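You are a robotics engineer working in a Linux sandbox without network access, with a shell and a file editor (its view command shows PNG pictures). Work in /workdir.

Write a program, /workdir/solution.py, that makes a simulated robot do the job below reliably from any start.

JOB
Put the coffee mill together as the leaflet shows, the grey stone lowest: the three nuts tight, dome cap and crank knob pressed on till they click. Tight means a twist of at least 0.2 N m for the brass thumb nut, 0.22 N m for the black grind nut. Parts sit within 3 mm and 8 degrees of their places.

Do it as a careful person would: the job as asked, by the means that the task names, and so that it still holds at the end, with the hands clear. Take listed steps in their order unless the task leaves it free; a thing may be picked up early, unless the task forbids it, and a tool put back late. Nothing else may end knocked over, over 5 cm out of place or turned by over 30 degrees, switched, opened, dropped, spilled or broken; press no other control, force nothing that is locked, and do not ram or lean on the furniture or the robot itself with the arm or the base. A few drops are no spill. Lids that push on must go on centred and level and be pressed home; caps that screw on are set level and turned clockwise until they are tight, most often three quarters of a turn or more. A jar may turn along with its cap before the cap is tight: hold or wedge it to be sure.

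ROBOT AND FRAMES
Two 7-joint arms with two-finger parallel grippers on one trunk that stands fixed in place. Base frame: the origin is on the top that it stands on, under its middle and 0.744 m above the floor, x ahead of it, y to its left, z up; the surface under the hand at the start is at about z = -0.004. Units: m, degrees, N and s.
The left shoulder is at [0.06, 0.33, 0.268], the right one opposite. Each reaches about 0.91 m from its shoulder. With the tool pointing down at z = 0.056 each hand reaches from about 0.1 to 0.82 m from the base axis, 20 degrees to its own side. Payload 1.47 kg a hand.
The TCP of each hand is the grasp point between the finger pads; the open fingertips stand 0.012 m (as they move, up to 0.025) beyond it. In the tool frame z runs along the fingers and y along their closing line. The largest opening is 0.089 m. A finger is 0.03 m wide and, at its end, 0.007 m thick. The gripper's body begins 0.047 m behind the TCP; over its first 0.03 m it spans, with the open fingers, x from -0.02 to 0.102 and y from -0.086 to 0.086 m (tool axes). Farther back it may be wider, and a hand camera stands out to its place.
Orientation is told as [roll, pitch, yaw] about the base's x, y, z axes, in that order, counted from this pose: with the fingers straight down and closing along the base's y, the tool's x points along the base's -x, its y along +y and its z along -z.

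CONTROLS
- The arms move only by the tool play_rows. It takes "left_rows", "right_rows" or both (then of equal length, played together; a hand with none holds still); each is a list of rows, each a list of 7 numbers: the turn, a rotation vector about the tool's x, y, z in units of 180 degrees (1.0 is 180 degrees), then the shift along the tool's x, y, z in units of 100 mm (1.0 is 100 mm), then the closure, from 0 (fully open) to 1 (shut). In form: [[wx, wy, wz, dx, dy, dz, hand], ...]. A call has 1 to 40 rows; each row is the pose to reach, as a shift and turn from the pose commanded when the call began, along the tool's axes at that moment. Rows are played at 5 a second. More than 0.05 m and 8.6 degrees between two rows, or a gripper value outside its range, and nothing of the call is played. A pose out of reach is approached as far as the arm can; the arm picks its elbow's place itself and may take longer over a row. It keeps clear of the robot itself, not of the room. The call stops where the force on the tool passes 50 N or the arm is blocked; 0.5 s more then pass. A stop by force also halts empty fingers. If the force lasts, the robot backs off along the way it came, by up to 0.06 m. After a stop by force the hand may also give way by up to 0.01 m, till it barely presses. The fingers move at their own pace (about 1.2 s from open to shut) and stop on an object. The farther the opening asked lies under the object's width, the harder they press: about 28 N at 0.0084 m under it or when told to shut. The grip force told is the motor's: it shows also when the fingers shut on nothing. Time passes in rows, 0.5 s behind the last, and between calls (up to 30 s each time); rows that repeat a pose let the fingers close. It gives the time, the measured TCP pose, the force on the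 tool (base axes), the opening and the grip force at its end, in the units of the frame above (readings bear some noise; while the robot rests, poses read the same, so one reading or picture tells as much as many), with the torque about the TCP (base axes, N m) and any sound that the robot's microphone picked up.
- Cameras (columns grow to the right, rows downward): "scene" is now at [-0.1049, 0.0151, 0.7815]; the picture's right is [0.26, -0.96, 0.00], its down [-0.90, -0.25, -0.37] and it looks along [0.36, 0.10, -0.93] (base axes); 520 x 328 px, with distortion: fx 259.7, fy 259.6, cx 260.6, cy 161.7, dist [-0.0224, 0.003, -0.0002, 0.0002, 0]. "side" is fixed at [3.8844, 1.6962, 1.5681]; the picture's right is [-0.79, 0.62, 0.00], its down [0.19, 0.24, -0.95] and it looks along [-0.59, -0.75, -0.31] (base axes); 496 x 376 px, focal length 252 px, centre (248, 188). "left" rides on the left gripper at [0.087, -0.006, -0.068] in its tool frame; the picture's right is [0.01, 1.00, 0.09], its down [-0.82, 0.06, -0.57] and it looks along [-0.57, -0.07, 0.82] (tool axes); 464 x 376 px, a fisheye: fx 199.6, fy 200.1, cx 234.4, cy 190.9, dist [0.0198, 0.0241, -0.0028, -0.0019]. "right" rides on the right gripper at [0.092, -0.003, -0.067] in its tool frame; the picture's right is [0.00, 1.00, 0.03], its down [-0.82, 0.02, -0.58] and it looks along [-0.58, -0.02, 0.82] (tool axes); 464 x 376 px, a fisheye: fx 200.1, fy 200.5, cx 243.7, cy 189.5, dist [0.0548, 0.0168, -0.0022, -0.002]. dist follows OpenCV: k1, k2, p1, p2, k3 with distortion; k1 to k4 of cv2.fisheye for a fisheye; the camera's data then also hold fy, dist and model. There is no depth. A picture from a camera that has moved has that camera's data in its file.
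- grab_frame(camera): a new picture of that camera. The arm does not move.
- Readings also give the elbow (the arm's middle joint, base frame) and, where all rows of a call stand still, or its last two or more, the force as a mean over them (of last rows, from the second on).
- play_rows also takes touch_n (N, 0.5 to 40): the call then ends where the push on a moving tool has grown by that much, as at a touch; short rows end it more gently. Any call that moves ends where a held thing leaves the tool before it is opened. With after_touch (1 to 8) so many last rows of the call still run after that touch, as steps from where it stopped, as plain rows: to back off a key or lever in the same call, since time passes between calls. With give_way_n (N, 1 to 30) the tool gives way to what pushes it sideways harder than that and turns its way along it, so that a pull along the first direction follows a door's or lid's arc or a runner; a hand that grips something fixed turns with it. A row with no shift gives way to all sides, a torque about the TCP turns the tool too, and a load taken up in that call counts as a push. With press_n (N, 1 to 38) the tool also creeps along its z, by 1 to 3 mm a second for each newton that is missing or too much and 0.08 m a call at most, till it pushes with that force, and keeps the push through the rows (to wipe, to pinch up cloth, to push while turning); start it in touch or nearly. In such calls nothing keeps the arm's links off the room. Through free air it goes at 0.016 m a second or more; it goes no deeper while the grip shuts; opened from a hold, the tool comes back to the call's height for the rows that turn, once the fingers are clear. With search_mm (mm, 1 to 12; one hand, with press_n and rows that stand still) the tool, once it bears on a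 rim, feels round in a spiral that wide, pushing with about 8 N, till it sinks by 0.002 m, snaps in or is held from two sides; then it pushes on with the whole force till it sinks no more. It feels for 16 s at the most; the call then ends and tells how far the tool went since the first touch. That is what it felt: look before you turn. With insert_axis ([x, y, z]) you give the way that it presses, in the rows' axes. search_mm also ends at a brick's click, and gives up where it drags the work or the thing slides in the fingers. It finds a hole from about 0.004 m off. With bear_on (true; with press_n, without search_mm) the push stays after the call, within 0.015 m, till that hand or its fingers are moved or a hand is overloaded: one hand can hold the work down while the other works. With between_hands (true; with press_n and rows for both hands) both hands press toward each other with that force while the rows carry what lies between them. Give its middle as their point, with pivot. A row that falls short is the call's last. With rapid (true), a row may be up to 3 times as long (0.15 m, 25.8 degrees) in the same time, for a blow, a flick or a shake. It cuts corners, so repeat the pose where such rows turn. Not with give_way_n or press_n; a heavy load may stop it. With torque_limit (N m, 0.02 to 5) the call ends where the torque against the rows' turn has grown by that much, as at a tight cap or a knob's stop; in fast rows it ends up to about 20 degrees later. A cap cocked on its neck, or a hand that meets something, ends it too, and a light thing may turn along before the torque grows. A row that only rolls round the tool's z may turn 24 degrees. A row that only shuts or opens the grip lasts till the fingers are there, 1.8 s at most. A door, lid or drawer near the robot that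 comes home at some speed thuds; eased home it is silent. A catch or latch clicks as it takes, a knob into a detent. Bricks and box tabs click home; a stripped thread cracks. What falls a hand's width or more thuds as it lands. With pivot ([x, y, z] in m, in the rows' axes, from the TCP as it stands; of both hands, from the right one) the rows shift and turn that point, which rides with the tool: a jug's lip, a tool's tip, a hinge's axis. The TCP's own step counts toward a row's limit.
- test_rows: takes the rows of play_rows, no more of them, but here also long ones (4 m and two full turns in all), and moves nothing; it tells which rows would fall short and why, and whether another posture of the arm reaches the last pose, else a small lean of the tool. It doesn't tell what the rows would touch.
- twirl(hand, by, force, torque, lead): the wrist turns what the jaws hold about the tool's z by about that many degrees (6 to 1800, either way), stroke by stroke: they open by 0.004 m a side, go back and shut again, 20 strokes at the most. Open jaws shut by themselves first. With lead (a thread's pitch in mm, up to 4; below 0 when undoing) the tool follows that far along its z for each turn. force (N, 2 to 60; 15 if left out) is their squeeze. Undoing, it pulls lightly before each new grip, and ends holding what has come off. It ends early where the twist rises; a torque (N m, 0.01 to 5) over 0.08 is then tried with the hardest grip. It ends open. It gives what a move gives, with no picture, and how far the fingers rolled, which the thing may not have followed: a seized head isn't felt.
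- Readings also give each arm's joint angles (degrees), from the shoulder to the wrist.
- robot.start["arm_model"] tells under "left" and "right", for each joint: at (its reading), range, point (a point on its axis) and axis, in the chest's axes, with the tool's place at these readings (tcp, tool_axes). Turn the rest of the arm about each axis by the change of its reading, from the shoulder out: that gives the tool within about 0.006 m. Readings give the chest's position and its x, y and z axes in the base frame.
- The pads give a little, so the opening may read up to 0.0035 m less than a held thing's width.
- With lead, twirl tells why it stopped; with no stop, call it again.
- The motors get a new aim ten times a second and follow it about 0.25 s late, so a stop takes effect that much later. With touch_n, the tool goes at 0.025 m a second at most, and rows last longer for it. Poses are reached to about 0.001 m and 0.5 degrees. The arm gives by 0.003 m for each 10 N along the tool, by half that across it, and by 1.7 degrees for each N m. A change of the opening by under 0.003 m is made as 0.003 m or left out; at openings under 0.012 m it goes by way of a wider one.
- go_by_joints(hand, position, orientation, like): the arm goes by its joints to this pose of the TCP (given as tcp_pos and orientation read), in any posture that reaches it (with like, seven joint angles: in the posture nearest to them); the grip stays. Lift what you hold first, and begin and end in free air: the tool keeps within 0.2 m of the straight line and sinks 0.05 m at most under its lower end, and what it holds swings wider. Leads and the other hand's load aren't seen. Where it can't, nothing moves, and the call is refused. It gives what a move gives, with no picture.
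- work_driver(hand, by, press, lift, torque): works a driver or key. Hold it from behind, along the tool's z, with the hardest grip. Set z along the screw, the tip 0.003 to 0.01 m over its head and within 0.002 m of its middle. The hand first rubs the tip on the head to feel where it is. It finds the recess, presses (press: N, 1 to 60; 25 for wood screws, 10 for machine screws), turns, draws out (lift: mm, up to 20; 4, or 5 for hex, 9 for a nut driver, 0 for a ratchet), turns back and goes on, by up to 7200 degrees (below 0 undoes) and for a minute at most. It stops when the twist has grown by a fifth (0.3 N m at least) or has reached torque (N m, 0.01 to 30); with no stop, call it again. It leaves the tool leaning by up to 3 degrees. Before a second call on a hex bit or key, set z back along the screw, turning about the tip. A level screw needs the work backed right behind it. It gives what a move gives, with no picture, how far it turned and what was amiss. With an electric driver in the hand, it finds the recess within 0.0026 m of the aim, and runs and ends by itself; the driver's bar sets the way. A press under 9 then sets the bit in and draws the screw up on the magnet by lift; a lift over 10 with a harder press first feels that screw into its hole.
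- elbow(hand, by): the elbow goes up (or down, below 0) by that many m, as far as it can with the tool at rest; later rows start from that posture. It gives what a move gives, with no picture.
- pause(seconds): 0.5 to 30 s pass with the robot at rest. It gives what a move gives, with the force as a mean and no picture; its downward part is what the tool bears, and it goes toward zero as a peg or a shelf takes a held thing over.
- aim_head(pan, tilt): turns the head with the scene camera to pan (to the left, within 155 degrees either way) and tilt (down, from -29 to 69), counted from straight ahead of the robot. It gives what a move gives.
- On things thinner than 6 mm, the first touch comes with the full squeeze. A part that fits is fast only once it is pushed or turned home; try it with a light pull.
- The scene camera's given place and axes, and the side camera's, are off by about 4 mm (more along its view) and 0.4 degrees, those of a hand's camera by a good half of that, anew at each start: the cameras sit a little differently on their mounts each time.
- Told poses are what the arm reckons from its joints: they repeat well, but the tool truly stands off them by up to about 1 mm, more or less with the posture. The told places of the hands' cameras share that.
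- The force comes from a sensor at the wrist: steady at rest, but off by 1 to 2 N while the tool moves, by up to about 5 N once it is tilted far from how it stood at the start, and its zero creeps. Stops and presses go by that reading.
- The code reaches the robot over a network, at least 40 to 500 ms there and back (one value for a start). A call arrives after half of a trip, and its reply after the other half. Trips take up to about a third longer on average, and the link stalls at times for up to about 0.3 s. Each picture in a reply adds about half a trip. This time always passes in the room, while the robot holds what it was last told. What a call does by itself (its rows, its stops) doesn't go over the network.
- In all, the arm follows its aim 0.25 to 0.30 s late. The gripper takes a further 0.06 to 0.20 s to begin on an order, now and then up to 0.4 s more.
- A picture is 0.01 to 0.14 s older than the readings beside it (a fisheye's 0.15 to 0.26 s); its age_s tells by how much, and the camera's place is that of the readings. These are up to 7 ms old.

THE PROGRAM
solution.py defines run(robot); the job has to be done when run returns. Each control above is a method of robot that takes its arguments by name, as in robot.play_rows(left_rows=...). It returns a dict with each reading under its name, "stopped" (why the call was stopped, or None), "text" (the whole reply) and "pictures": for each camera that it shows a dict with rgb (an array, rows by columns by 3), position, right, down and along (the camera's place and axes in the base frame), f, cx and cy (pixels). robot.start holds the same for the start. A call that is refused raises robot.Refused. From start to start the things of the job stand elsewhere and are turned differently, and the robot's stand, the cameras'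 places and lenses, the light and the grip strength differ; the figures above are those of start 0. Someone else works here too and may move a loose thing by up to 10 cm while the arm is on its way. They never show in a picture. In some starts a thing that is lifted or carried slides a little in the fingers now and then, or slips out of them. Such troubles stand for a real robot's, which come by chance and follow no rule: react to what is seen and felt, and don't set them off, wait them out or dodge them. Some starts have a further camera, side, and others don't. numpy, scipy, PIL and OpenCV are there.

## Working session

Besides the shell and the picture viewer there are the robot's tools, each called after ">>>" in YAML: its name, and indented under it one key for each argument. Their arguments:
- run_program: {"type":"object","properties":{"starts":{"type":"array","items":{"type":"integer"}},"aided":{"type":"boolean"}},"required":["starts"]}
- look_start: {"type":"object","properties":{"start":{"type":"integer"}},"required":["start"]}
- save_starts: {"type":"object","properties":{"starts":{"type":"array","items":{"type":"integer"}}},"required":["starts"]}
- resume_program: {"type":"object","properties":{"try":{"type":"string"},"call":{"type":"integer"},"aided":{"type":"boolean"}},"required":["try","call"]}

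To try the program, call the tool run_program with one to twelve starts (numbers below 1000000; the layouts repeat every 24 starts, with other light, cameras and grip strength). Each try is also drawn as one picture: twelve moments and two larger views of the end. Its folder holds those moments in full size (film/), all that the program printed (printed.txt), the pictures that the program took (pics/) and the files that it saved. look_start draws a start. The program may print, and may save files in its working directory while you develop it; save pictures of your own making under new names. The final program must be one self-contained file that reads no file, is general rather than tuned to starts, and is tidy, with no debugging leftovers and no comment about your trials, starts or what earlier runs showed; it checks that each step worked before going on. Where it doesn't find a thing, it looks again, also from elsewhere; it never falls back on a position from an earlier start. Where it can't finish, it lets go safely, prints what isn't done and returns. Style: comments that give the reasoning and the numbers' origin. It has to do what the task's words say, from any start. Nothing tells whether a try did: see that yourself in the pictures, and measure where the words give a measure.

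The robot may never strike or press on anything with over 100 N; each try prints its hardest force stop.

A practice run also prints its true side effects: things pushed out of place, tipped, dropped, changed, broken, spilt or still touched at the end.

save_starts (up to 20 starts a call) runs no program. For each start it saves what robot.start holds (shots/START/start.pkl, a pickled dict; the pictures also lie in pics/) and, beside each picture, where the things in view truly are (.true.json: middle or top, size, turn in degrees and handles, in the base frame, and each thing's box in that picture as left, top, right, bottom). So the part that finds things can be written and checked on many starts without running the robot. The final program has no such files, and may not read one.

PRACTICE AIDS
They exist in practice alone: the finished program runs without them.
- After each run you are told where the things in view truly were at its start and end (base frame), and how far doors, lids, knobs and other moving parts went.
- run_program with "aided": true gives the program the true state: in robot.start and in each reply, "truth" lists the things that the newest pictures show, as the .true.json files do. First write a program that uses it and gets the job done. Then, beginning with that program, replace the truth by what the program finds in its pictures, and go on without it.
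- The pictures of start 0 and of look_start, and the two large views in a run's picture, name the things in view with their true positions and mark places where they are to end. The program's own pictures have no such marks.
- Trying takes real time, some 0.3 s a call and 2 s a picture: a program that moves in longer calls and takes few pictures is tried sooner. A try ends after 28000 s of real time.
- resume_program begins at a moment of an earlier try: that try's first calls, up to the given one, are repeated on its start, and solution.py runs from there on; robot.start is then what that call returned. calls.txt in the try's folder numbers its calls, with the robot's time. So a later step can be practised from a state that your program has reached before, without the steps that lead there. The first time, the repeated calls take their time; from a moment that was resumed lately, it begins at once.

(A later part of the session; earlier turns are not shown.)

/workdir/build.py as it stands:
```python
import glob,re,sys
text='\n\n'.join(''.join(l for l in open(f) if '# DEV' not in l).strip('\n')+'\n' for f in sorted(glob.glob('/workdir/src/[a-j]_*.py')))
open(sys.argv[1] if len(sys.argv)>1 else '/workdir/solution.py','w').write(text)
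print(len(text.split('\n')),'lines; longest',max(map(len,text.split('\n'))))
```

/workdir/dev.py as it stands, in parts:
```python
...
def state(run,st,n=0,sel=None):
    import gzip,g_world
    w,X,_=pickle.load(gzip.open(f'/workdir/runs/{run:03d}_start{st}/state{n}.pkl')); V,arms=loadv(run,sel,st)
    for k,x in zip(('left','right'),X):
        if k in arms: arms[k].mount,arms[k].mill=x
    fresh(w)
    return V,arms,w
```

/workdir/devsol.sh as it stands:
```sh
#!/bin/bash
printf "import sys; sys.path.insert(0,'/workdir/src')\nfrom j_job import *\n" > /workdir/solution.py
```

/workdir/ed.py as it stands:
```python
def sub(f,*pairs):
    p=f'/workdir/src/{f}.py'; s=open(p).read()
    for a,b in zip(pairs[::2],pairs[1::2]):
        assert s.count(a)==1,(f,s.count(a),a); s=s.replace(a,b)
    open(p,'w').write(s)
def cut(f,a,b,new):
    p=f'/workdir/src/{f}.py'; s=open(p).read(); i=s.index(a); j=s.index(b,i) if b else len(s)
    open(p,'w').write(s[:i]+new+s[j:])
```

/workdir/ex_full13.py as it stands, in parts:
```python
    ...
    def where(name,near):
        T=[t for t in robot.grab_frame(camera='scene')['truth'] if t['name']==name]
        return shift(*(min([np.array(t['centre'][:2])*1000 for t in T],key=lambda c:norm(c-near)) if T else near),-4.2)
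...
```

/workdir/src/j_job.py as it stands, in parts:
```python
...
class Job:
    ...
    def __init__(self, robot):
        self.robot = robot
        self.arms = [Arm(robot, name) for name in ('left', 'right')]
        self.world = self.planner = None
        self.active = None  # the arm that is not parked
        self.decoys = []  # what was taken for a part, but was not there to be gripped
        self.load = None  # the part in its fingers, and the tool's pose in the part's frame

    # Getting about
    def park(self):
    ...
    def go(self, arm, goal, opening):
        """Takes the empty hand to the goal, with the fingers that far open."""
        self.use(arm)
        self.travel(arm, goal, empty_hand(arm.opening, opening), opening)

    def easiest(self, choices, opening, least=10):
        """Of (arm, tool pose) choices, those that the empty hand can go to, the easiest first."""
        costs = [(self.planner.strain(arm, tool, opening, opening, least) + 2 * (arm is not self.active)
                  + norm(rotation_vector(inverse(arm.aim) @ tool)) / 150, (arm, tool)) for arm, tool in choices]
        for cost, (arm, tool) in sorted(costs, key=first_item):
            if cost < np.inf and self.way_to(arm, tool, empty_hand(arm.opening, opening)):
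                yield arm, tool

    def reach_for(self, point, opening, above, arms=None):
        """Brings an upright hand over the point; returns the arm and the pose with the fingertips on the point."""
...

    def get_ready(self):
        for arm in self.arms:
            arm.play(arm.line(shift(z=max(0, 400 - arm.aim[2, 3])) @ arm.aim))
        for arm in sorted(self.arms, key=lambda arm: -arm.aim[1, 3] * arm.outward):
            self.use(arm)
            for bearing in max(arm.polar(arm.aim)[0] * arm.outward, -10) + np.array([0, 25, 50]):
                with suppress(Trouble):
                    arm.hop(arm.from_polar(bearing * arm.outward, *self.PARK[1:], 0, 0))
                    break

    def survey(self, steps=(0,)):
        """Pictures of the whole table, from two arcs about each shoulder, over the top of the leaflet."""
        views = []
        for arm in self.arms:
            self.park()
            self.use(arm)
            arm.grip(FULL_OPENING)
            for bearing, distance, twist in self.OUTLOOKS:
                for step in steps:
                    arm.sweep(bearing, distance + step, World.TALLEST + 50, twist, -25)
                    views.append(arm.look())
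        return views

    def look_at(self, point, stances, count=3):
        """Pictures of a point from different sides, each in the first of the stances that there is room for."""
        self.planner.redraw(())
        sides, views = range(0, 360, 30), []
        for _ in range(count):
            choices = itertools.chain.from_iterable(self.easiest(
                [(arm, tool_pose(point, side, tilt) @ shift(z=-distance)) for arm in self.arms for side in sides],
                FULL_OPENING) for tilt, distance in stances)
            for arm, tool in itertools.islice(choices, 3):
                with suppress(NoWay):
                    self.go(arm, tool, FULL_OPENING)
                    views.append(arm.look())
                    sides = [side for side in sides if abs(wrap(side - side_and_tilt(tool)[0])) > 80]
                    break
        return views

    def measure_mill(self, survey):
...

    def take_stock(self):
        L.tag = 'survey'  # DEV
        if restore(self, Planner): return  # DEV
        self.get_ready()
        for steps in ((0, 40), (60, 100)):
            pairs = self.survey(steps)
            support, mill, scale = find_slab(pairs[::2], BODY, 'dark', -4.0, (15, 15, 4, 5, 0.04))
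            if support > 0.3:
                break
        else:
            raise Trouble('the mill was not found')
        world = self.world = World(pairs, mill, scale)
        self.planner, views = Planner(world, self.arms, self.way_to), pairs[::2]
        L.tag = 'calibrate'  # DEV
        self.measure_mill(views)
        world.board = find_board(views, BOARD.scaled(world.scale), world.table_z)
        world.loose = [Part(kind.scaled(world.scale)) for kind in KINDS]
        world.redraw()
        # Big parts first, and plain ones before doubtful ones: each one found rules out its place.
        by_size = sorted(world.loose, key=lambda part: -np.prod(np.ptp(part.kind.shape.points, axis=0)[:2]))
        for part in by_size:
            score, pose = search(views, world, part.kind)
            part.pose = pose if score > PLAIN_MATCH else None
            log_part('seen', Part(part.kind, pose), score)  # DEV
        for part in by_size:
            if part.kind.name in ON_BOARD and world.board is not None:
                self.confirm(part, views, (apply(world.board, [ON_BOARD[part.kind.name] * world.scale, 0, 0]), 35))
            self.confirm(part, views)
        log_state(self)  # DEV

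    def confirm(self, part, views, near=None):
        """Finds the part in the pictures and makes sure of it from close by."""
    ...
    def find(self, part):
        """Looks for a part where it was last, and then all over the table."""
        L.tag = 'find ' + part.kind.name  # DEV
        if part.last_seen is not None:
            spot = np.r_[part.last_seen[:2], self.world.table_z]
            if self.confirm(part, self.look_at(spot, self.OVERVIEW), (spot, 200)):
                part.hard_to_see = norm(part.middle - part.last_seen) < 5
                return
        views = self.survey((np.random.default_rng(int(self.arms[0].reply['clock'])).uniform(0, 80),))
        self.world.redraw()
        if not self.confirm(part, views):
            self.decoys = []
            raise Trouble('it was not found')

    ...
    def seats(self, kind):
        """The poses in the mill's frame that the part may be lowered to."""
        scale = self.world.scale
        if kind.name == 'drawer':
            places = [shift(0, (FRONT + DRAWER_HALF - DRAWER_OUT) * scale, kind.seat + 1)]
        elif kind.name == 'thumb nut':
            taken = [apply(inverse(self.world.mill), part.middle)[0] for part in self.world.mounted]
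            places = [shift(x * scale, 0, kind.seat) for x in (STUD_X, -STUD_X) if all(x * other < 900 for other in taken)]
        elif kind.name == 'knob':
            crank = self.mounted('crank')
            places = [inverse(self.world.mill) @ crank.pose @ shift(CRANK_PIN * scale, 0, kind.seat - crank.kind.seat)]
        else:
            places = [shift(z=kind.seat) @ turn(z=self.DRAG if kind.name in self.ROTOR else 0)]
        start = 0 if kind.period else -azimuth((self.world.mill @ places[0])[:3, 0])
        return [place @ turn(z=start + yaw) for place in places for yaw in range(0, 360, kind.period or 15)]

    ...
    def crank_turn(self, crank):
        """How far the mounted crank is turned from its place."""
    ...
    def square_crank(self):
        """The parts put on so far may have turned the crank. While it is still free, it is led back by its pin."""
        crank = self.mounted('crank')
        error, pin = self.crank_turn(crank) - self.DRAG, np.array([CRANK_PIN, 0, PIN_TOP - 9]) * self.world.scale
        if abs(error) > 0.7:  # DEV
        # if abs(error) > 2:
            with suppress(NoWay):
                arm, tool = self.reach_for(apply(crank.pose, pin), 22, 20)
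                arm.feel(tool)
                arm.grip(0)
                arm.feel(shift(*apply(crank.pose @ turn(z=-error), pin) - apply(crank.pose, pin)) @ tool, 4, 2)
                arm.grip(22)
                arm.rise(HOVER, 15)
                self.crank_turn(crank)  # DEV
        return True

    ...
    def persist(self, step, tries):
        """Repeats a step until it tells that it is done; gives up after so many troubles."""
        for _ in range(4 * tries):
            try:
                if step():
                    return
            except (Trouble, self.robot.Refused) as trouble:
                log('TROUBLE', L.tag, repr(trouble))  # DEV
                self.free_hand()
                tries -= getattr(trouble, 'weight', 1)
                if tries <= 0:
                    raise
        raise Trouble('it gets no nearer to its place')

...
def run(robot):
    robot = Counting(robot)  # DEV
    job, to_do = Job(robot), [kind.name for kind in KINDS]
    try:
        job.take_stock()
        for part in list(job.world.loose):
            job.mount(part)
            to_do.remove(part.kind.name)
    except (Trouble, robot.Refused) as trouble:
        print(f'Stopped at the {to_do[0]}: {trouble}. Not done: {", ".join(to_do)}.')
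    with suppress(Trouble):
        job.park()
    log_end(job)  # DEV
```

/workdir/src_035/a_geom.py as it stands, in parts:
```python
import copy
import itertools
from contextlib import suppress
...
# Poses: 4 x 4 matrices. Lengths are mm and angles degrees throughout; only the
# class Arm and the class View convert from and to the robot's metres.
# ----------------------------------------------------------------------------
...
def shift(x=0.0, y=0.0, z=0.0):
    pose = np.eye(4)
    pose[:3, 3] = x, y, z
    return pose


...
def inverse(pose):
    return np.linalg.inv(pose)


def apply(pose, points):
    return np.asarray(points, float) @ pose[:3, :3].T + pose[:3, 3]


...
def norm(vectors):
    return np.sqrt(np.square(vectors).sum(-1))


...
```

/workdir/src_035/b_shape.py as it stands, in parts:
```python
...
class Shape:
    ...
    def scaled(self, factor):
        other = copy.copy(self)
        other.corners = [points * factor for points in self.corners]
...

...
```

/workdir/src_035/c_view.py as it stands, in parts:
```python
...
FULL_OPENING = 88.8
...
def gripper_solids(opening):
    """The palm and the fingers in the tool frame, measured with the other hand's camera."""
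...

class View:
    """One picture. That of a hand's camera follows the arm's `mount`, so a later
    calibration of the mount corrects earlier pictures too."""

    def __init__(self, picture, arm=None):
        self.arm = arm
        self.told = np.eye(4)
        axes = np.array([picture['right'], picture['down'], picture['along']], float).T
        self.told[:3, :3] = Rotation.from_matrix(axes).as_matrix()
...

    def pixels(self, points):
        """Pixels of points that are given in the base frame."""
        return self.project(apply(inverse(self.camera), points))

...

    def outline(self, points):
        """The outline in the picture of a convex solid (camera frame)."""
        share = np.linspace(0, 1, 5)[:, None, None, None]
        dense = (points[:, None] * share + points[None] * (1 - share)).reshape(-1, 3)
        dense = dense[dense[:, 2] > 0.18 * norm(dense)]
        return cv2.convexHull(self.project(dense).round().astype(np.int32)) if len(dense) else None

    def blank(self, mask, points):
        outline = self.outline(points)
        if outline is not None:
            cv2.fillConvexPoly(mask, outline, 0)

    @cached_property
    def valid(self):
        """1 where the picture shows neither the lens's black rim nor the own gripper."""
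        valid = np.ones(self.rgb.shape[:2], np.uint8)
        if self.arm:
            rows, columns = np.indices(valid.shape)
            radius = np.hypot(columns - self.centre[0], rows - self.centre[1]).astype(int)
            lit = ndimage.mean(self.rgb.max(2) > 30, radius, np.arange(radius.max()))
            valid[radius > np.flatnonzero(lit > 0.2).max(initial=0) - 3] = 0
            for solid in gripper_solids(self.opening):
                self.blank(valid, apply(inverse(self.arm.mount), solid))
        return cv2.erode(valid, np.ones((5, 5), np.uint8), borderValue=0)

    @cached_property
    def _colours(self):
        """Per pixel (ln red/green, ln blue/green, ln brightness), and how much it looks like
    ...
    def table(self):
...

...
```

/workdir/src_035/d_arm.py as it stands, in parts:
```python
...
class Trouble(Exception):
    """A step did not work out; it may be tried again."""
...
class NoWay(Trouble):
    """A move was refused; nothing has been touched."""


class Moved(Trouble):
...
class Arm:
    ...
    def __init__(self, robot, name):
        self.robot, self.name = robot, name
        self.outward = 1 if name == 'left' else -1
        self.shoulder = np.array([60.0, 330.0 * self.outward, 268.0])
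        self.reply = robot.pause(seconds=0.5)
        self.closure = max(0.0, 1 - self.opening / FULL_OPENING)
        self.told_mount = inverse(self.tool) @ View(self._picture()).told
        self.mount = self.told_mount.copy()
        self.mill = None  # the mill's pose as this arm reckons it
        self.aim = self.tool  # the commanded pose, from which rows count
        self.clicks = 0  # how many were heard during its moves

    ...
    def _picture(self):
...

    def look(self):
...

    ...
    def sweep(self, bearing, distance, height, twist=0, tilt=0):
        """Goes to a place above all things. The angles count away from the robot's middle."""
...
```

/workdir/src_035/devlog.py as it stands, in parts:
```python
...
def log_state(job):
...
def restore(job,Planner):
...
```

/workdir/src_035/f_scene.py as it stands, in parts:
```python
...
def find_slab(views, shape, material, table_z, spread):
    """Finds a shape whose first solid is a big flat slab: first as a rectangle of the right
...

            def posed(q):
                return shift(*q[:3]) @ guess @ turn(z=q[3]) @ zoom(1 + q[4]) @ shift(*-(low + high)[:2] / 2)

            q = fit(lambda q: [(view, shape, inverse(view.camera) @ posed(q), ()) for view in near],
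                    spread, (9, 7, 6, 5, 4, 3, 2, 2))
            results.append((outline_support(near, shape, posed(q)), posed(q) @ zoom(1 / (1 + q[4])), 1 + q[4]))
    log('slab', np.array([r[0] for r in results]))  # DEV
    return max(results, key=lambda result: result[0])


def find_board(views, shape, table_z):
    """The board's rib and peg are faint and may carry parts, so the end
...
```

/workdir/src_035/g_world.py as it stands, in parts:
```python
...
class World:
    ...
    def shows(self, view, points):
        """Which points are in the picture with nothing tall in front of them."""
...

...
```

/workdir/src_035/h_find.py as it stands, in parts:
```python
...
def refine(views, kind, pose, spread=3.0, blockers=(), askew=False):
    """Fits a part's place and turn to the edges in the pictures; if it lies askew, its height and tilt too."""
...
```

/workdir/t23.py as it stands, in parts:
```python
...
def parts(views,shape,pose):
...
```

```bash
cd /workdir && python - <<'E'
from ed import *
sub('a_geom','import copy\n','''"""Puts the coffee mill together as its leaflet shows.

1. The hands' cameras survey the table from above. Pairs of pictures give a map of
   what is in the way; the mill and the parts are found by fitting their shapes to
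   the pictures' edges and colours. Each camera is then calibrated on the mill.
2. For each part in turn, a planner chooses the arm and the grasp. Where no grasp
   serves both the part's place and its seat, where the part lies on its side or
   another one is in the way, something is first set down elsewhere on the table.
3. A part is looked at again just before it is gripped, and once more in the fingers
   over its seat. It is lowered by touch, and the depth reached tells that it is on.
   Nuts are turned until the wrist feels them tight, cap and knob pressed until they click.
4. A part that has slipped or been moved is sought anew, and its step is planned again.
"""

import copy
''',
'class Arm and the class View convert from and to the robot\'s metres.','class Arm and camera_pose convert from and to the robot\'s metres.')
cut('c_view','class View:','    def pixels(self, points):','''def camera_pose(picture):
    """The camera's told pose: x to the picture's right, y down and z along its view."""
    pose = shift(*np.array(picture['position']) * 1000)
    axes = np.array([picture['right'], picture['down'], picture['along']], float).T
    pose[:3, :3] = Rotation.from_matrix(axes).as_matrix()
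    return pose


class View:
    """One picture of a hand's camera. It follows the arm's `mount`, so a later
    calibration of the mount corrects earlier pictures too."""

    def __init__(self, picture, arm):
        self.arm, self.opening = arm, arm.opening
        self.told = camera_pose(picture)
        self.focal = np.array([picture['f'], picture['fy']])
        self.centre = np.array([picture['cx'], picture['cy']])
        self.distortion = np.array(picture['dist'][:4])
        self.rgb = np.asarray(picture['rgb'], np.uint8)

    @property
    def tool(self):
        return self.told @ inverse(self.arm.told_mount)

    @property
    def camera(self):
        return self.tool @ self.arm.mount

    def project(self, points):
        """Pixels of points that are given in the camera's frame, by OpenCV's fisheye model.
        What lies over 80 degrees off the axis is put far outside the picture."""
        across = np.hypot(points[..., 0], points[..., 1]) + 1e-9
        angle = np.arctan2(across, points[..., 2])
        radius = np.where(angle < 1.4, angle * np.polyval([*self.distortion[::-1], 1], angle ** 2), 9.0)
        return points[..., :2] * (radius / across)[..., None] * self.focal + self.centre

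''')
cut('c_view','    def outline(self, points):','    @cached_property\n    def _colours','''    def blank(self, mask, points):
        """Clears the mask where the picture shows a convex solid, given in the camera's frame."""
        share = np.linspace(0, 1, 5)[:, None, None, None]  # the lens bends its edges
        dense = (points[:, None] * share + points[None] * (1 - share)).reshape(-1, 3)
        dense = dense[dense[:, 2] > 0.18 * norm(dense)]
        if len(dense):
            cv2.fillConvexPoly(mask, cv2.convexHull(self.project(dense).round().astype(np.int32)), 0)

    @cached_property
    def valid(self):
        """1 where the picture shows neither the lens's black rim nor the own gripper."""
        rows, columns = np.indices(self.rgb.shape[:2])
        radius = np.hypot(columns - self.centre[0], rows - self.centre[1]).astype(int)
        lit = ndimage.mean(self.rgb.max(2) > 30, radius, np.arange(radius.max()))
        valid = (radius <= np.flatnonzero(lit > 0.2).max(initial=0) - 3).astype(np.uint8)
        for solid in gripper_solids(self.opening):
            self.blank(valid, apply(inverse(self.arm.mount), solid))
        return cv2.erode(valid, np.ones((5, 5), np.uint8), borderValue=0)

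''')
sub('d_arm',"View(self._picture()).told","camera_pose(self._picture())",
'''    """A move was refused; nothing has been touched."""
''','''    """A move was refused; nothing has been touched."""
    weight = 0.5
''')
sub('f_scene',"key=lambda result: result[0]","key=first_item")
sub('j_job','''        self.load = None  # the part in its fingers, and the tool's pose in the part's frame
''','''        self.survey_offsets = itertools.cycle((0, 60, 30))  # each survey looks from other places than the last
''',
'''        self.active = None  # the arm that is not parked
''','''        self.active = None  # the arm that is not parked
        self.load = None  # the part in its fingers, and the tool's pose in the part's frame
''',
'''        views = []
        for arm in self.arms:
            self.park()''','''        views, offset = [], next(self.survey_offsets)
        for arm in self.arms:
            self.park()''',
"arm.sweep(bearing, distance + step,","arm.sweep(bearing, distance + offset + step,",
"self.survey((np.random.default_rng(int(self.arms[0].reply['clock'])).uniform(0, 80),))","self.survey()",
'''    def get_ready(self):
''','''    def get_ready(self):
        """Lifts both hands above all things and turns the arms outward, before anything is known of the table."""
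        self.world = self.active = None
''',
'''        for steps in ((0, 40), (60, 100)):
            pairs = self.survey(steps)
            support, mill, scale = find_slab(pairs[::2], BODY, 'dark', -4.0, (15, 15, 4, 5, 0.04))
            if support > 0.3:
                break
        else:
            raise Trouble('the mill was not found')
''','''        pairs = self.survey((0, 40))
        # The table is told to lie at about -4 mm; its height is fitted along with the mill's place, turn and size.
        support, mill, scale = find_slab(pairs[::2], BODY, 'dark', -4.0, (15, 15, 4, 5, 0.04))
        if support < 0.3:
            raise Trouble('the mill was not found')
''',
'''    def take_stock(self):
''','''    def take_stock(self):
        """Maps the table, measures the mill and finds the parts."""
''',
"if restore(self, Planner): return  # DEV","if restore(self, Planner): return True  # DEV",
'''            self.confirm(part, views)
        log_state(self)  # DEV
''','''            self.confirm(part, views)
        log_state(self)  # DEV
        return True
''',
'''                    self.go(arm, tool, FULL_OPENING)
                    views.append(arm.look())
                    break
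            try:
                _, tool = self.reach_for(tip, 0, 20, [arm])
            except Trouble:''','''                    with suppress(NoWay):
                        self.go(arm, tool, FULL_OPENING)
                        views.append(arm.look())
                        break
            try:
                _, tool = self.reach_for(tip, 0, 20, [arm])
            except NoWay:''',
'''            except (Trouble, self.robot.Refused) as trouble:
                log('TROUBLE', L.tag, repr(trouble))  # DEV
''','''            except self.troubles as trouble:
                log('TROUBLE', L.tag, repr(trouble))  # DEV
                if not isinstance(trouble, Trouble): import traceback; log(traceback.format_exc())  # DEV
''',
'''        self.robot = robot
        self.arms = [''','''        self.robot = robot  # DEV
        self.troubles = Trouble, robot.Refused, ValueError  # the last is raised by a fit that has nothing to go by
        self.arms = [''',
'''        job.take_stock()
''','''        job.persist(job.take_stock, 3)
''',
"    except (Trouble, robot.Refused) as trouble:","    except job.troubles as trouble:",
'''    with suppress(Trouble):
        job.park()''','''    with suppress(*job.troubles):
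        job.park()''',
'''            taken = [apply(inverse(self.world.mill), part.middle)[0] for part in self.world.mounted]
            places = [shift(x * scale, 0, kind.seat) for x in (STUD_X, -STUD_X) if all(x * other < 900 for other in taken)]
''','''            studs = [shift(x * scale, 0, kind.seat) for x in (STUD_X, -STUD_X)]
            places = [stud for stud in studs if all(norm((self.world.mill @ stud - part.pose)[:3, 3]) > 5
                                                    for part in self.world.mounted)]
''')
E
cat > t27.py <<'E'
# board orientation check
from dev import *
from j_job import *
import glob,f_scene
f_scene.log=lambda *a: a[0]=='board' and print(np.round(a[1],2),np.round(a[2][0]/a[2][1],2),end=' ')
for f in sorted(glob.glob('runs/03[145]_*/state0.pkl')):
    run,st=int(f[5:8]),int(f[14:17]); V,_,W=state(run,st,0,range(0,36,2)); V=V[:36:2]
    b=find_board(V,BOARD.scaled(W.scale),W.table_z); w=next(p for p in W.loose if p.kind.name=='washer')
    print(st,None if b is None or w.pose is None else (apply(inverse(b),w.middle)[:2]/W.scale).round(),end='; ')
E
python t27.py; python build.py /tmp/s.py; awk 'length>120{print FILENAME": "FNR": "$0}' /tmp/s.py; python -m pyflakes /tmp/s.py 2>&1 | head
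```

```text
0.71 5.63 144 [-47.  -1.]; 0.75 10.3 145 [-50.   2.]; 0.73 0.11 146 [-47.   0.]; 0.76 11.54 149 [-50.   0.]; 0.76 10.15 150 [-49.  -5.]; 0.7 6.54 153 [-50.   0.]; 0.75 10.5 154 [-51.   3.]; 0.75 8.13 155 [-48.  -1.]; 0.72 5.65 181 [-46.   1.]; 0.72 5.39 185 [-50.   0.]; 0.75 9.86 186 [-48.   5.]; 0.71 3.07 187 [-49.   6.]; 0.72 9.41 188 [-48.  -1.]; 0.74 6.17 189 [-48.  -2.]; 0.74 4.89 190 [-50.   0.]; 0.72 9.49 191 [-52.   1.]; 0.77 8.07 195 [-51.  -4.]; 0.75 10.96 196 [-49.  -2.]; 0.74 5.49 199 [-52.   3.]; 0.73 0.11 200 [-54.  -1.]; 0.7 6.13 201 [-50.   0.]; 0.77 0.11 206 [-48.   1.]; 0.68 8.33 208 [-47.   4.]; 0.73 0.21 209 [-50.  -0.]; 2267 lines; longest 123
/tmp/s.py: 1334:     poses = [refine(views, kind, pose, 3.0, blockers, askew) for _, pose in sorted(tries, key=first_item)[-3 - 2 * askew:]]
python3.13: No module named pyflakes
```

```bash
cd /workdir && python - <<'E'
from ed import *
sub('h_find','''    poses = [refine(views, kind, pose, 3.0, blockers, askew) for _, pose in sorted(tries, key=first_item)[-3 - 2 * askew:]]
''','''    best = sorted(tries, key=first_item)[-5 if askew else -3:]
    poses = [refine(views, kind, pose, 3.0, blockers, askew) for _, pose in best]
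''')
E
python build.py /tmp/s.py; grep -n "abs(error) >" src/j_job.py; cat > lint.py <<'E'
import ast,sys,re,collections
src=open(sys.argv[1]).read(); t=ast.parse(src)
words=collections.Counter(re.findall(r'[A-Za-z_]\w*',re.sub(r'#.*|"""[\s\S]*?"""','',src)))
names=set()
for n in ast.walk(t):
    if isinstance(n,(ast.FunctionDef,ast.ClassDef)): names.add(n.name)
    if isinstance(n,ast.Name) and isinstance(n.ctx,ast.Store): names.add(n.id)
    if isinstance(n,ast.Attribute) and isinstance(n.ctx,ast.Store): names.add(n.attr)
    if isinstance(n,ast.alias): names.add(n.asname or n.name)
print('used once:',[n for n in names if words[n]<2])
for f in ast.walk(t):
    if isinstance(f,ast.FunctionDef):
        st={n.id for n in ast.walk(f) if isinstance(n,ast.Name) and isinstance(n.ctx,ast.Store)}|{a.arg for a in f.args.args}
        ld={n.id for n in ast.walk(f) if isinstance(n,ast.Name) and isinstance(n.ctx,ast.Load)}
        u=st-ld-{'_','self'}
        if u: print(f.name,u)
import builtins
allst=names|{a.arg for f in ast.walk(t) if isinstance(f,ast.arguments) for a in f.args+[x for x in (f.vararg,f.kwarg) if x]}
print('undefined:',{n.id for n in ast.walk(t) if isinstance(n,ast.Name) and n.id not in allst and not hasattr(builtins,n.id)})
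E
python lint.py /tmp/s.py
```

```text
2268 lines; longest 120
244:        if abs(error) > 10 or norm(part.middle - part.last_seen) > 5:
514:        if abs(error) > 0.7:  # DEV
515:        # if abs(error) > 2:Traceback (most recent call last):
  File "/workdir/lint.py", line 2, in <module>
    src=open(sys.argv[1]).read(); t=ast.parse(src)
                                    ~~~~~~~~~^^^^^
    return compile(source, filename, mode, flags,
                   _feature_version=feature_version, optimize=optimize)
  File "<unknown>", line 2175
    with suppress(NoWay):
IndentationError: unexpected indent
```

```bash
cd /workdir && python - <<'E'
from ed import *
sub('j_job','''        if abs(error) > 0.7:  # DEV
        # if abs(error) > 2:
''','''        error += 3 * getattr(L, 'tease', 0)  # DEV
        if abs(error) > 2:
''','''                self.crank_turn(crank)  # DEV
''','''                if getattr(L, 'tease', 0): L.tease = 0; return False  # DEV
                self.crank_turn(crank)  # DEV
''')
E
python build.py /tmp/s.py; python lint.py /tmp/s.py; ./devsol.sh; echo "L.tease=1" >> solution.py; cat solution.py; python -c "import solution"
```

```text
2268 lines; longest 120
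used once: []
undefined: {'refusal', 'trouble'}
import sys; sys.path.insert(0,'/workdir/src')
from j_job import *
L.tease=1
```

>>> run_program:
  starts: [216,217,218,221,222,226,227,228]
  aided: true

```text
start 216: the program ran to its end; ended at 2809 s after 2007 calls; force stops 0; side effects: none; picture: runs/036_start216/film.png
truly, at the start (base frame, m): grounds drawer middle [0.03, 0.137, 0.014], turned -44.0 degrees; grey bed stone middle [-0.015, -0.097, 0.005], turned 36.0 degrees; white runner stone middle [0.15, 0.463, 0.005], turned -73.0 degrees; square drive sleeve middle [0.235, 0.304, 0.046], turned 166.0 degrees; stone casing middle [0.107, -0.01, 0.015], turned 44.0 degrees; copper hopper middle [0.268, -0.067, 0.015], turned -117.0 degrees; feed worm middle [0.376, -0.14, 0.022], turned -53.0 degrees; mill crank middle [0.123, -0.184, 0.007], turned -41.0 degrees; thrust washer middle [0.256, 0.373, 0.015], turned 87.0 degrees; red spacer middle [0.41, 0.212, 0.003], turned 33.0 degrees; brass thumb nut middle [0.485, 0.557, 0.004], turned 91.0 degrees; brass thumb nut middle [0.335, 0.452, 0.004], turned 96.0 degrees; black grind nut middle [0.22, -0.278, 0.003], turned -83.0 degrees; dome cap middle [0.09, 0.219, 0.005], turned 165.0 degrees; crank knob middle [0.323, 0.198, 0.01], turned -141.0 degrees; parts board middle [0.255, 0.423, 0.01], turned 90.0 degrees
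truly, at the end (base frame, m): grounds drawer middle [0.211, 0.149, 0.022], turned 85.0 degrees; white runner stone middle [0.188, 0.151, 0.085], turned 176.0 degrees; stone casing middle [0.188, 0.151, 0.079], turned 14.0 degrees; copper hopper middle [0.188, 0.15, 0.117], turned -94.0 degrees; feed worm middle [0.188, 0.151, 0.119], turned -9.0 degrees; mill crank middle [0.193, 0.175, 0.155], turned 78.0 degrees; thrust washer middle [0.187, 0.15, 0.16], turned 107.0 degrees; brass thumb nut middle [0.193, 0.222, 0.109], turned -168.0 degrees; brass thumb nut middle [0.182, 0.079, 0.109], turned -58.0 degrees; black grind nut middle [0.187, 0.151, 0.181], turned -160.0 degrees; dome cap middle [0.187, 0.151, 0.199], turned -27.0 degrees; crank knob middle [0.203, 0.229, 0.169], turned 19.0 degrees; coffee pot middle [-0.169, 0.704, 0.092], turned 105.0 degrees; nail brush middle [-0.241, -0.77, 0.012], turned 111.0 degrees

start 217: the program ran to its end; ended at 1986 s after 1354 calls; force stops 0; side effects: none; picture: runs/036_start217/film.png
truly, at the start (base frame, m): grounds drawer middle [0.222, 0.549, 0.012], turned 35.0 degrees; grey bed stone middle [0.436, 0.273, 0.004], turned 40.0 degrees; white runner stone middle [0.348, 0.378, 0.004], turned 18.0 degrees; square drive sleeve middle [0.262, 0.034, 0.042], turned 46.0 degrees; stone casing middle [0.251, 0.365, 0.014], turned -24.0 degrees; copper hopper middle [0.42, 0.647, 0.014], turned 141.0 degrees; feed worm middle [0.422, 0.437, 0.02], turned 65.0 degrees; mill crank middle [0.436, 0.019, 0.006], turned 113.0 degrees; thrust washer middle [0.259, -0.025, 0.013], turned -73.0 degrees; red spacer middle [0.429, 0.105, 0.002], turned -103.0 degrees; brass thumb nut middle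 [0.59, -0.064, 0.003], turned -156.0 degrees; brass thumb nut middle [0.066, 0.193, 0.003], turned 170.0 degrees; black grind nut middle [0.492, 0.515, 0.002], turned -135.0 degrees; dome cap middle [0.34, -0.05, 0.004], turned -3.0 degrees; crank knob middle [0.545, 0.01, 0.009], turned -96.0 degrees; parts board middle [0.263, -0.074, 0.009], turned -83.0 degrees
truly, at the end (base frame, m): grounds drawer middle [0.309, 0.227, 0.02], turned -91.0 degrees; stone casing middle [0.331, 0.227, 0.073], turned -174.0 degrees; copper hopper middle [0.331, 0.227, 0.109], turned 90.0 degrees; feed worm middle [0.331, 0.227, 0.111], turned -87.0 degrees; mill crank middle [0.332, 0.203, 0.145], turned -87.0 degrees; brass thumb nut middle [0.331, 0.295, 0.102], turned 83.0 degrees; brass thumb nut middle [0.33, 0.16, 0.102], turned -85.0 degrees; black grind nut middle [0.331, 0.227, 0.169], turned -29.0 degrees; dome cap middle [0.331, 0.227, 0.186], turned 13.0 degrees; crank knob middle [0.335, 0.152, 0.158], turned -73.0 degrees

start 218: the program ran to its end; ended at 1863 s after 1269 calls; force stops 0; side effects: none; picture: runs/036_start218/film.png
truly, at the start (base frame, m): grounds drawer middle [0.432, 0.369, 0.014], turned 53.0 degrees; grey bed stone middle [0.284, 0.393, 0.005], turned 10.0 degrees; white runner stone middle [0.188, 0.327, 0.005], turned 119.0 degrees; square drive sleeve middle [0.285, 0.066, 0.047], turned 41.0 degrees; stone casing middle [0.195, 0.246, 0.016], turned -146.0 degrees; copper hopper middle [0.56, 0.514, 0.016], turned -101.0 degrees; feed worm middle [0.201, 0.552, 0.022], turned -180.0 degrees; mill crank middle [0.405, -0.069, 0.008], turned 170.0 degrees; thrust washer middle [0.262, 0.006, 0.015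], turned -119.0 degrees; red spacer middle [0.348, 0.048, 0.003], turned -135.0 degrees; brass thumb nut middle [0.104, -0.098, 0.005], turned -24.0 degrees; brass thumb nut middle [0.196, 0.145, 0.005], turned 85.0 degrees; black grind nut middle [0.441, 0.127, 0.004], turned 161.0 degrees; dome cap middle [0.503, 0.133, 0.005], turned 104.0 degrees; crank knob middle [0.481, -0.181, 0.01], turned -177.0 degrees; parts board middle [0.256, -0.045, 0.011], turned -97.0 degrees
truly, at the end (base frame, m): grounds drawer middle [0.326, 0.224, 0.023], turned -97.0 degrees; stone casing middle [0.349, 0.221, 0.081], turned 154.0 degrees; copper hopper middle [0.349, 0.221, 0.12], turned -97.0 degrees; feed worm middle [0.349, 0.221, 0.122], turned 81.0 degrees; mill crank middle [0.345, 0.196, 0.159], turned -100.0 degrees; thrust washer middle [0.349, 0.221, 0.164], turned -140.0 degrees; red spacer middle [0.349, 0.221, 0.172], turned -121.0 degrees; brass thumb nut middle [0.357, 0.294, 0.112], turned 5.0 degrees; brass thumb nut middle [0.341, 0.148, 0.112], turned -94.0 degrees; black grind nut middle [0.349, 0.221, 0.186], turned -45.0 degrees; dome cap middle [0.349, 0.221, 0.203], turned 44.0 degrees; crank knob middle [0.335, 0.141, 0.173], turned 172.0 degrees

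start 221: the program ran to its end; ended at 1646 s after 1254 calls; force stops 0; side effects: none; picture: runs/036_start221/film.png
truly, at the start (base frame, m): grounds drawer middle [0.475, -0.081, 0.014], turned -157.0 degrees; grey bed stone middle [0.371, 0.098, 0.006], turned 161.0 degrees; white runner stone middle [0.038, 0.184, 0.006], turned 49.0 degrees; square drive sleeve middle [0.423, -0.281, 0.043], turned -8.0 degrees; stone casing middle [0.193, -0.2, 0.015], turned -147.0 degrees; copper hopper middle [0.191, 0.085, 0.015], turned -99.0 degrees; feed worm middle [0.003, 0.109, 0.021], turned -47.0 degrees; mill crank middle [0.58, -0.307, 0.008], turned 148.0 degrees; thrust washer middle [0.442, -0.309, 0.015], turned -40.0 degrees; red spacer middle [0.559, -0.167, 0.004], turned -103.0 degrees; brass thumb nut middle [0.527, -0.044, 0.005], turned -122.0 degrees; brass thumb nut middle [0.632, -0.396, 0.005], turned 157.0 degrees; black grind nut middle [0.294, -0.397, 0.004], turned 136.0 degrees; dome cap middle [0.437, 0.039, 0.006], turned 119.0 degrees; crank knob middle [0.638, -0.196, 0.01], turned 84.0 degrees; parts board middle [0.479, -0.339, 0.011], turned -40.0 degrees
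truly, at the end (base frame, m): grounds drawer middle [0.324, -0.125, 0.022], turned -46.0 degrees; grey bed stone middle [0.339, -0.11, 0.064], turned -45.0 degrees; white runner stone middle [0.339, -0.11, 0.079], turned 50.0 degrees; stone casing middle [0.339, -0.109, 0.073], turned -133.0 degrees; copper hopper middle [0.339, -0.11, 0.108], turned -46.0 degrees; feed worm middle [0.339, -0.11, 0.11], turned 138.0 degrees; mill crank middle [0.356, -0.125, 0.143], turned -43.0 degrees; thrust washer middle [0.339, -0.11, 0.148], turned -31.0 degrees; brass thumb nut middle [0.293, -0.063, 0.101], turned 132.0 degrees; brass thumb nut middle [0.385, -0.158, 0.101], turned -75.0 degrees; black grind nut middle [0.339, -0.11, 0.167], turned -76.0 degrees; dome cap middle [0.339, -0.11, 0.183], turned -176.0 degrees; crank knob middle [0.392, -0.159, 0.156], turned -175.0 degrees; corner post middle [-0.345, 0.733, 0.061], turned 44.0 degrees; corner post middle [-0.382, 0.771, 0.061], turned 44.0 degrees

start 222: the program ran to its end; ended at 1423 s after 1121 calls; force stops 0; side effects: none; picture: runs/036_start222/film.png
truly, at the start (base frame, m): grounds drawer middle [0.451, 0.281, 0.007], turned -146.0 degrees; grey bed stone middle [0.358, 0.625, -0.001], turned 63.0 degrees; white runner stone middle [0.272, 0.534, -0.001], turned -140.0 degrees; square drive sleeve middle [0.206, 0.129, 0.036], turned 125.0 degrees; stone casing middle [0.431, 0.108, 0.009], turned 85.0 degrees; copper hopper middle [0.48, 0.438, 0.009], turned -109.0 degrees; feed worm middle [0.416, 0.506, 0.014], turned 17.0 degrees; mill crank middle [0.574, -0.126, 0.001], turned 37.0 degrees; thrust washer middle [0.201, 0.06, 0.008], turned 121.0 degrees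; red spacer middle [0.406, 0.051, -0.003], turned 133.0 degrees; brass thumb nut middle [0.307, -0.178, -0.001], turned 83.0 degrees; brass thumb nut middle [0.342, 0.008, -0.001], turned -58.0 degrees; black grind nut middle [0.358, -0.185, -0.002], turned -56.0 degrees; dome cap middle [0.363, 0.055, -0.001], turned -75.0 degrees; crank knob middle [0.344, -0.05, 0.004], turned 48.0 degrees; parts board middle [0.218, 0.016, 0.004], turned -75.0 degrees
truly, at the end (base frame, m): grounds drawer middle [0.326, 0.218, 0.015], turned -95.0 degrees; stone casing middle [0.347, 0.216, 0.066], turned 70.0 degrees; copper hopper middle [0.347, 0.216, 0.1], turned -95.0 degrees; feed worm middle [0.347, 0.215, 0.102], turned -92.0 degrees; mill crank middle [0.346, 0.193, 0.134], turned -91.0 degrees; brass thumb nut middle [0.352, 0.281, 0.093], turned 5.0 degrees; brass thumb nut middle [0.341, 0.152, 0.093], turned 110.0 degrees; black grind nut middle [0.346, 0.216, 0.158], turned 137.0 degrees; dome cap middle [0.346, 0.216, 0.174], turned -17.0 degrees; crank knob middle [0.345, 0.144, 0.147], turned -68.0 degrees

start 226: the program ran to its end; ended at 2161 s after 1260 calls; force stops 0; side effects: none; picture: runs/036_start226/film.png
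truly, at the start (base frame, m): grounds drawer middle [0.055, 0.207, 0.011], turned 36.0 degrees; grey bed stone middle [0.258, 0.275, 0.002], turned 133.0 degrees; white runner stone middle [0.309, 0.51, 0.002], turned 76.0 degrees; square drive sleeve middle [0.233, -0.042, 0.042], turned 10.0 degrees; stone casing middle [0.23, 0.38, 0.012], turned -144.0 degrees; copper hopper middle [0.405, 0.172, 0.012], turned -101.0 degrees; feed worm middle [0.34, 0.359, 0.018], turned -23.0 degrees; mill crank middle [0.407, 0.009, 0.005], turned 9.0 degrees; thrust washer middle [0.225, -0.103, 0.012], turned 81.0 degrees; red spacer middle [0.115, -0.034, 0.0], turned -174.0 degrees; brass thumb nut middle [0.403, -0.34, 0.001], turned 95.0 degrees; brass thumb nut middle [0.475, -0.219, 0.001], turned 23.0 degrees; black grind nut middle [0.389, -0.076, 0.0], turned 74.0 degrees; dome cap middle [0.351, -0.115, 0.002], turned -2.0 degrees; crank knob middle [0.557, -0.132, 0.007], turned 94.0 degrees; coffee pot middle [0.595, -0.407, 0.088], turned -59.0 degrees
truly, at the end (base frame, m): grounds drawer middle [0.239, 0.103, 0.019], turned -92.0 degrees; stone casing middle [0.263, 0.103, 0.074], turned -158.0 degrees; copper hopper middle [0.262, 0.101, 0.111], turned -92.0 degrees; feed worm middle [0.262, 0.102, 0.113], turned 179.0 degrees; mill crank middle [0.26, 0.077, 0.148], turned -93.0 degrees; thrust washer middle [0.261, 0.102, 0.153], turned 57.0 degrees; brass thumb nut middle [0.259, 0.031, 0.104], turned 60.0 degrees; brass thumb nut middle [0.264, 0.171, 0.104], turned -167.0 degrees; black grind nut middle [0.261, 0.101, 0.174], turned -174.0 degrees; dome cap middle [0.261, 0.101, 0.191], turned 41.0 degrees; crank knob middle [0.257, 0.024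, 0.162], turned -166.0 degrees

start 227: the program ran to its end; ended at 1800 s after 1200 calls; force stops 1, the hardest at 89 N; side effects: none; picture: runs/036_start227/film.png
truly, at the start (base frame, m): grounds drawer middle [0.188, 0.326, 0.014], turned 83.0 degrees; grey bed stone middle [0.341, 0.675, 0.005], turned -108.0 degrees; white runner stone middle [0.18, 0.573, 0.005], turned 84.0 degrees; square drive sleeve middle [0.325, 0.049, 0.046], turned 42.0 degrees; stone casing middle [0.519, 0.158, 0.016], turned 163.0 degrees; copper hopper middle [0.518, 0.591, 0.016], turned -115.0 degrees; feed worm middle [0.382, 0.429, 0.022], turned -81.0 degrees; mill crank middle [0.548, -0.134, 0.008], turned -49.0 degrees; thrust washer middle [0.317, -0.016, 0.015], turned 65.0 degrees; red spacer middle [0.427, 0.003, 0.003], turned 105.0 degrees; brass thumb nut middle [0.112, -0.063, 0.005], turned -43.0 degrees; brass thumb nut middle [0.35, -0.275, 0.005], turned -85.0 degrees; black grind nut middle [0.455, -0.186, 0.004], turned -134.0 degrees; dome cap middle [0.2, -0.107, 0.005], turned 145.0 degrees; crank knob middle [0.398, -0.096, 0.011], turned -73.0 degrees; coffee pot middle [0.679, -0.338, 0.089], turned -66.0 degrees
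truly, at the end (base frame, m): grounds drawer middle [0.327, 0.194, 0.023], turned -94.0 degrees; stone casing middle [0.351, 0.192, 0.079], turned -154.0 degrees; copper hopper middle [0.35, 0.193, 0.117], turned -94.0 degrees; feed worm middle [0.35, 0.193, 0.119], turned -94.0 degrees; mill crank middle [0.349, 0.168, 0.156], turned -95.0 degrees; thrust washer middle [0.35, 0.193, 0.161], turned -22.0 degrees; brass thumb nut middle [0.345, 0.121, 0.11], turned -42.0 degrees; brass thumb nut middle [0.356, 0.264, 0.11], turned 175.0 degrees; black grind nut middle [0.35, 0.192, 0.182], turned -35.0 degrees; dome cap middle [0.35, 0.192, 0.201], turned -8.0 degrees; crank knob middle [0.344, 0.113, 0.17], turned -151.0 degrees

start 228: the program ran to its end; ended at 1442 s after 1087 calls; force stops 0; side effects: none; picture: runs/036_start228/film.png
truly, at the start (base frame, m): grounds drawer middle [0.3, 0.321, 0.017], turned 120.0 degrees; grey bed stone middle [0.529, 0.088, 0.008], turned 61.0 degrees; white runner stone middle [0.266, -0.123, 0.008], turned -2.0 degrees; square drive sleeve middle [0.265, 0.058, 0.049], turned -11.0 degrees; stone casing middle [0.431, 0.38, 0.018], turned 76.0 degrees; copper hopper middle [0.698, 0.235, 0.018], turned 164.0 degrees; feed worm middle [0.644, 0.338, 0.025], turned -25.0 degrees; mill crank middle [0.755, 0.471, 0.01], turned 84.0 degrees; thrust washer middle [0.233, 0.008, 0.018], turned 73.0 degrees; red spacer middle [0.185, -0.19, 0.006], turned 101.0 degrees; brass thumb nut middle [0.227, -0.167, 0.007], turned 85.0 degrees; brass thumb nut middle [0.16, -0.01, 0.016], turned -38.0 degrees; black grind nut middle [0.441, 0.485, 0.006], turned -130.0 degrees; dome cap middle [0.443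, 0.063, 0.008], turned -106.0 degrees; crank knob middle [0.155, 0.136, 0.013], turned 109.0 degrees; leaflet middle [0.595, -0.097, 0.124], turned -146.0 degrees
truly, at the end (base frame, m): grounds drawer middle [0.379, 0.176, 0.025], turned -136.0 degrees; stone casing middle [0.396, 0.159, 0.082], turned 151.0 degrees; copper hopper middle [0.396, 0.159, 0.12], turned 44.0 degrees; feed worm middle [0.396, 0.159, 0.122], turned 44.0 degrees; mill crank middle [0.377, 0.143, 0.159], turned -138.0 degrees; brass thumb nut middle [0.344, 0.11, 0.112], turned 22.0 degrees; brass thumb nut middle [0.448, 0.21, 0.112], turned 27.0 degrees; black grind nut middle [0.396, 0.16, 0.185], turned -89.0 degrees; dome cap middle [0.396, 0.16, 0.204], turned -151.0 degrees; crank knob middle [0.336, 0.106, 0.173], turned -89.0 degrees
```

```bash
cd /workdir && cat runs/036_*/printed.txt; for s in 216 217 218 221 222 226 227 228; do echo "== $s crank: $(grep -h '^crank' runs/036_start$s/log.txt | awk '{print $3}' | paste -sd' ') $(grep -h '^END' runs/036_start$s/log.txt | cut -c1-16)"; grep -h "TROUBLE" runs/036_start$s/log.txt | sed 's/; the commanded.*//; s/TROUBLE//' | cut -c1-170; done; n=$(grep -n "TROUBLE.*\(force\|blocked\| N\)" runs/036_start227/log.txt | head -1 | cut -d: -f1); sed -n "$((n-7)),$((n+1))p" runs/036_start227/log.txt | cut -c1-330
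```

```text
== 216 crank: 3.89 1.76 4.22 -7.16 END scale 1.059 
 pick sleeve Moved('it is no longer there')
 put thumb nut NoWay(Refused('it found no way there; nothing moved'))
 put worm Trouble('stopped in row 4 (right hand): the held thing left the tool
 put worm Trouble('stopped (right hand): the held thing left the tool
 put crank Trouble('stopped in row 3 (left hand): the held thing left the tool
 pick knob Moved('it is no longer there')
== 217 crank: 5.83 2.06 5.13 1.26 END scale 0.994 
 set sleeve Trouble('stopped (right hand): the held thing left the tool
== 218 crank: 4.98 2.00 4.29 -3.52 END scale 1.081 
 pick drawer Moved('it is no longer there')
 pick knob Moved('it lies otherwise')
== 221 crank: 3.30 2.07 END scale 0.964 
 set casing Trouble('stopped (left hand): the held thing left the tool
== 222 crank: 5.92 1.31 5.08 3.12 END scale 0.954 
 put grey stone Trouble('stopped in row 1 (left hand): the held thing left the tool
== 226 crank: 5.07 2.10 3.37 -1.10 END scale 1.030 
== 227 crank: 8.05 1.32 4.43 -0.63 END scale 1.058 
 put drawer Trouble('the arm fell short')
 pick grey stone Moved('it is not between the fingers')
== 228 crank: 5.11 3.23 -1.65 END scale 1.062 sed: invalid option -- '7'
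Usage: sed [OPTION]... {script-only-if-no-other-script} [input-file]...

  -n, --quiet, --silent
                 suppress automatic printing of pattern space
      --debug
                 annotate program execution
  -e script, --expression=script
                 add the script to the commands to be executed
  -f script-file, --file=script-file
                 add the contents of script-file to the commands to be executed
  --follow-symlinks
                 follow symlinks when processing in place
  -i[SUFFIX], --in-place[=SUFFIX]
                 edit files in place (makes backup if SUFFIX supplied)
  -l N, --line-length=N
                 specify the desired line-wrap length for the 'l' command
  --posix
                 disable all GNU extensions.
  -E, -r, --regexp-extended
                 use extended regular expressions in the script
                 (for portability use POSIX -E).
  -s, --separate
                 consider files as separate rather than as a single,
                 continuous long stream.
      --sandbox
                 operate in sandbox mode (disable e/r/w commands).
  -u, --unbuffered
                 load minimal amounts of data from the input files and flush
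                 the output buffers more often
  -z, --null-data
                 separate lines by NUL characters
      --help     display this help and exit
      --version  output version information and exit

If no -e, --expression, -f, or --file option is given, then the first
non-option argument is taken as the sed script to interpret.  All
remaining arguments are names of input files; if no input files are
specified, then the standard input is read.

GNU sed home page: <https://www.gnu.org/software/sed/>.
General help using GNU software: <https://www.gnu.org/gethelp/>.
```

```bash
cd /workdir && n=$(grep -n "TROUBLE put drawer" runs/036_start227/log.txt | head -1 | cut -d: -f1); sed -n "$((n-14)),$((n+8))p" runs/036_start227/log.txt | sed 's/ r[0-9]* / /; s/ T\[[^]]*\]//' | cut -c1-300; grep -n "force" runs/036_start227/log.txt | grep -v "touch_n\|press_n" | cut -c1-420 | head -3
```

```text
   #315 view 56 right pick drawer
close drawer 0.70 [178. 327.  14.] err[0.13 0.01 0.32] yaw 1 lean 0/0
   #316 t458.7 play_rows {'right_rows': 1} p[197.4 325.5  79.4] o[ 0.1 25.  -6.3] w79.9 g0.0 F[-0.1 -0.3 -0.5] j[70, 55, 0, 60, 26, 72, -113] 
   #317 t461.7 play_rows {'right_rows': 11, 'touch_n': 5} p[197.  324.5  28.4] o[ 0.  25.  -6.3] w79.9 g0.0 F[-0.1 -0.3 -0.5] j[70, 59, 1, 61, 26, 68, -115] 
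   #319 view 57 right pick drawer
final drawer 0.80 [178. 327.  14.] err[0.21 0.24 0.32] yaw 1 lean 0/0
   #320 t465.4 play_rows {'right_rows': 1} p[197.3 325.   29.1] o[ 0.1 25.  -6.3] w59.2 g26.3 F[-0.1 -0.5 -0.2] j[70, 59, 1, 62, 26, 68, -115] 
gripped drawer w-0.5
   #321 t467.1 play_rows {'right_rows': 4} p[199.3 323.7  56.5] o[ 0.  24.  -6.7] w59.2 g26.9 F[ 2.   1.9 -8.1] j[70, 56, 1, 62, 25, 69, -113] 
   #323 t468.5 play_rows {'right_rows': 1} p[197.9 325.3  76.5] o[ 0.2 24.6 -6.2] w59.2 g27.0 F[ 0.7  0.1 -4.1] j[70, 55, 1, 61, 24, 71, -113] 
   #324 t470.4 go_by_joints {'position': [0.21, 0.28, 0.07], 'orientation': [0.0, 25.0, -65.74]} p[210.2 283.3  73.8] o[ -0.1  25.1 -65.9] w59.2 g26.3 F[-0.4  0.5 -1.2] j[74, 32, 0, 106, 37, 28, -71] 
   #325 t473.6 go_by_joints {'position': [0.22, 0.24, 0.07], 'orientation': [0.0, 25.0, -125.01]} p[220.5 242.6  74.5] o[   0.1   25.3 -124.8] w59.2 g26.2 F[0.2 1.2 2. ] j[77, 25, -4, 120, -30, 13, 48] 
   #326 t476.0 go_by_joints {'position': [0.23, 0.2, 0.07], 'orientation': [0.0, 25.0, 175.72]} p[228.6 200.8  73.7] o[ -0.2  25.1 175.7] w59.2 g26.5 F[-0.3  1.   0. ] j[81, 27, -1, 110, -35, 46, 110] 
   #327 t477.0 play_rows {'right_rows': 1} p[227.5 204.   72.2] o[ -0.3  25.8 175.6] w59.2 g26.5 F[-2.5 -1.4 12.9] j[81, 28, -1, 109, -36, 46, 111] 
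TROUBLE put drawer Trouble('the arm fell short')
   #328 t480.1 play_rows {'right_rows': 12, 'touch_n': 12} p[229.  201.9 118.7] o[ -0.2  25.1 175.7] w59.2 g25.9 F[-0.1  1.  -0.1] j[80, 23, 0, 108, -33, 51, 106] 
   #331 t482.7 go_by_joints {'position': [0.21, 0.14, 0.12], 'orientation': [0.0, 25.07, -137.81]} p[206.  144.1 117.7] o[  -0.1   25.1 -137.7] w59.2 g26.5 F[-0.1  1.1 -0.1] j[76, 5, -2, 138, -40, 20, 68] 
   #332 t486.2 go_by_joints {'position': [0.18, 0.09, 0.07], 'orientation': [0.0, 25.03, -91.41]} p[184.9  86.1  74.4] o[ -0.1  25.1 -91.6] w59.2 g26.5 F[ 0.   0.8 -0.6] j[44, 4, 36, 151, 55, 2, -64] 
   #333 t488.2 go_by_joints {'position': [0.16, 0.03, 0.07], 'orientation': [0.0, 25.0, -45.0]} p[164.1  27.8  74.3] o[ -0.2  24.9 -45.1] w59.2 g26.3 F[ 0.   0.4 -0.9] j[62, -4, 4, 153, 50, 31, -112] 
   #334 t489.1 play_rows {'right_rows': 1} p[165.3  28.2  63.3] o[ -0.1  25.3 -44.9] w59.2 g26.6 F[-1.1 -3.6 10.1] j[62, -1, 4, 152, 53, 30, -115] 
   #336 view 58 right set drawer
inhand drawer 0.08 [-0.52  1.09  3.04  0.31] 0.13 [ -6.09   6.45 -24.42  -0.05] 0.36
arrived drawer w-0.5 err[-3.34 -0.34  3.67] yaw 0 lean 24/42 | was err[ 3.46 -0.33 -3.53] yaw 0 lean 0/42
```

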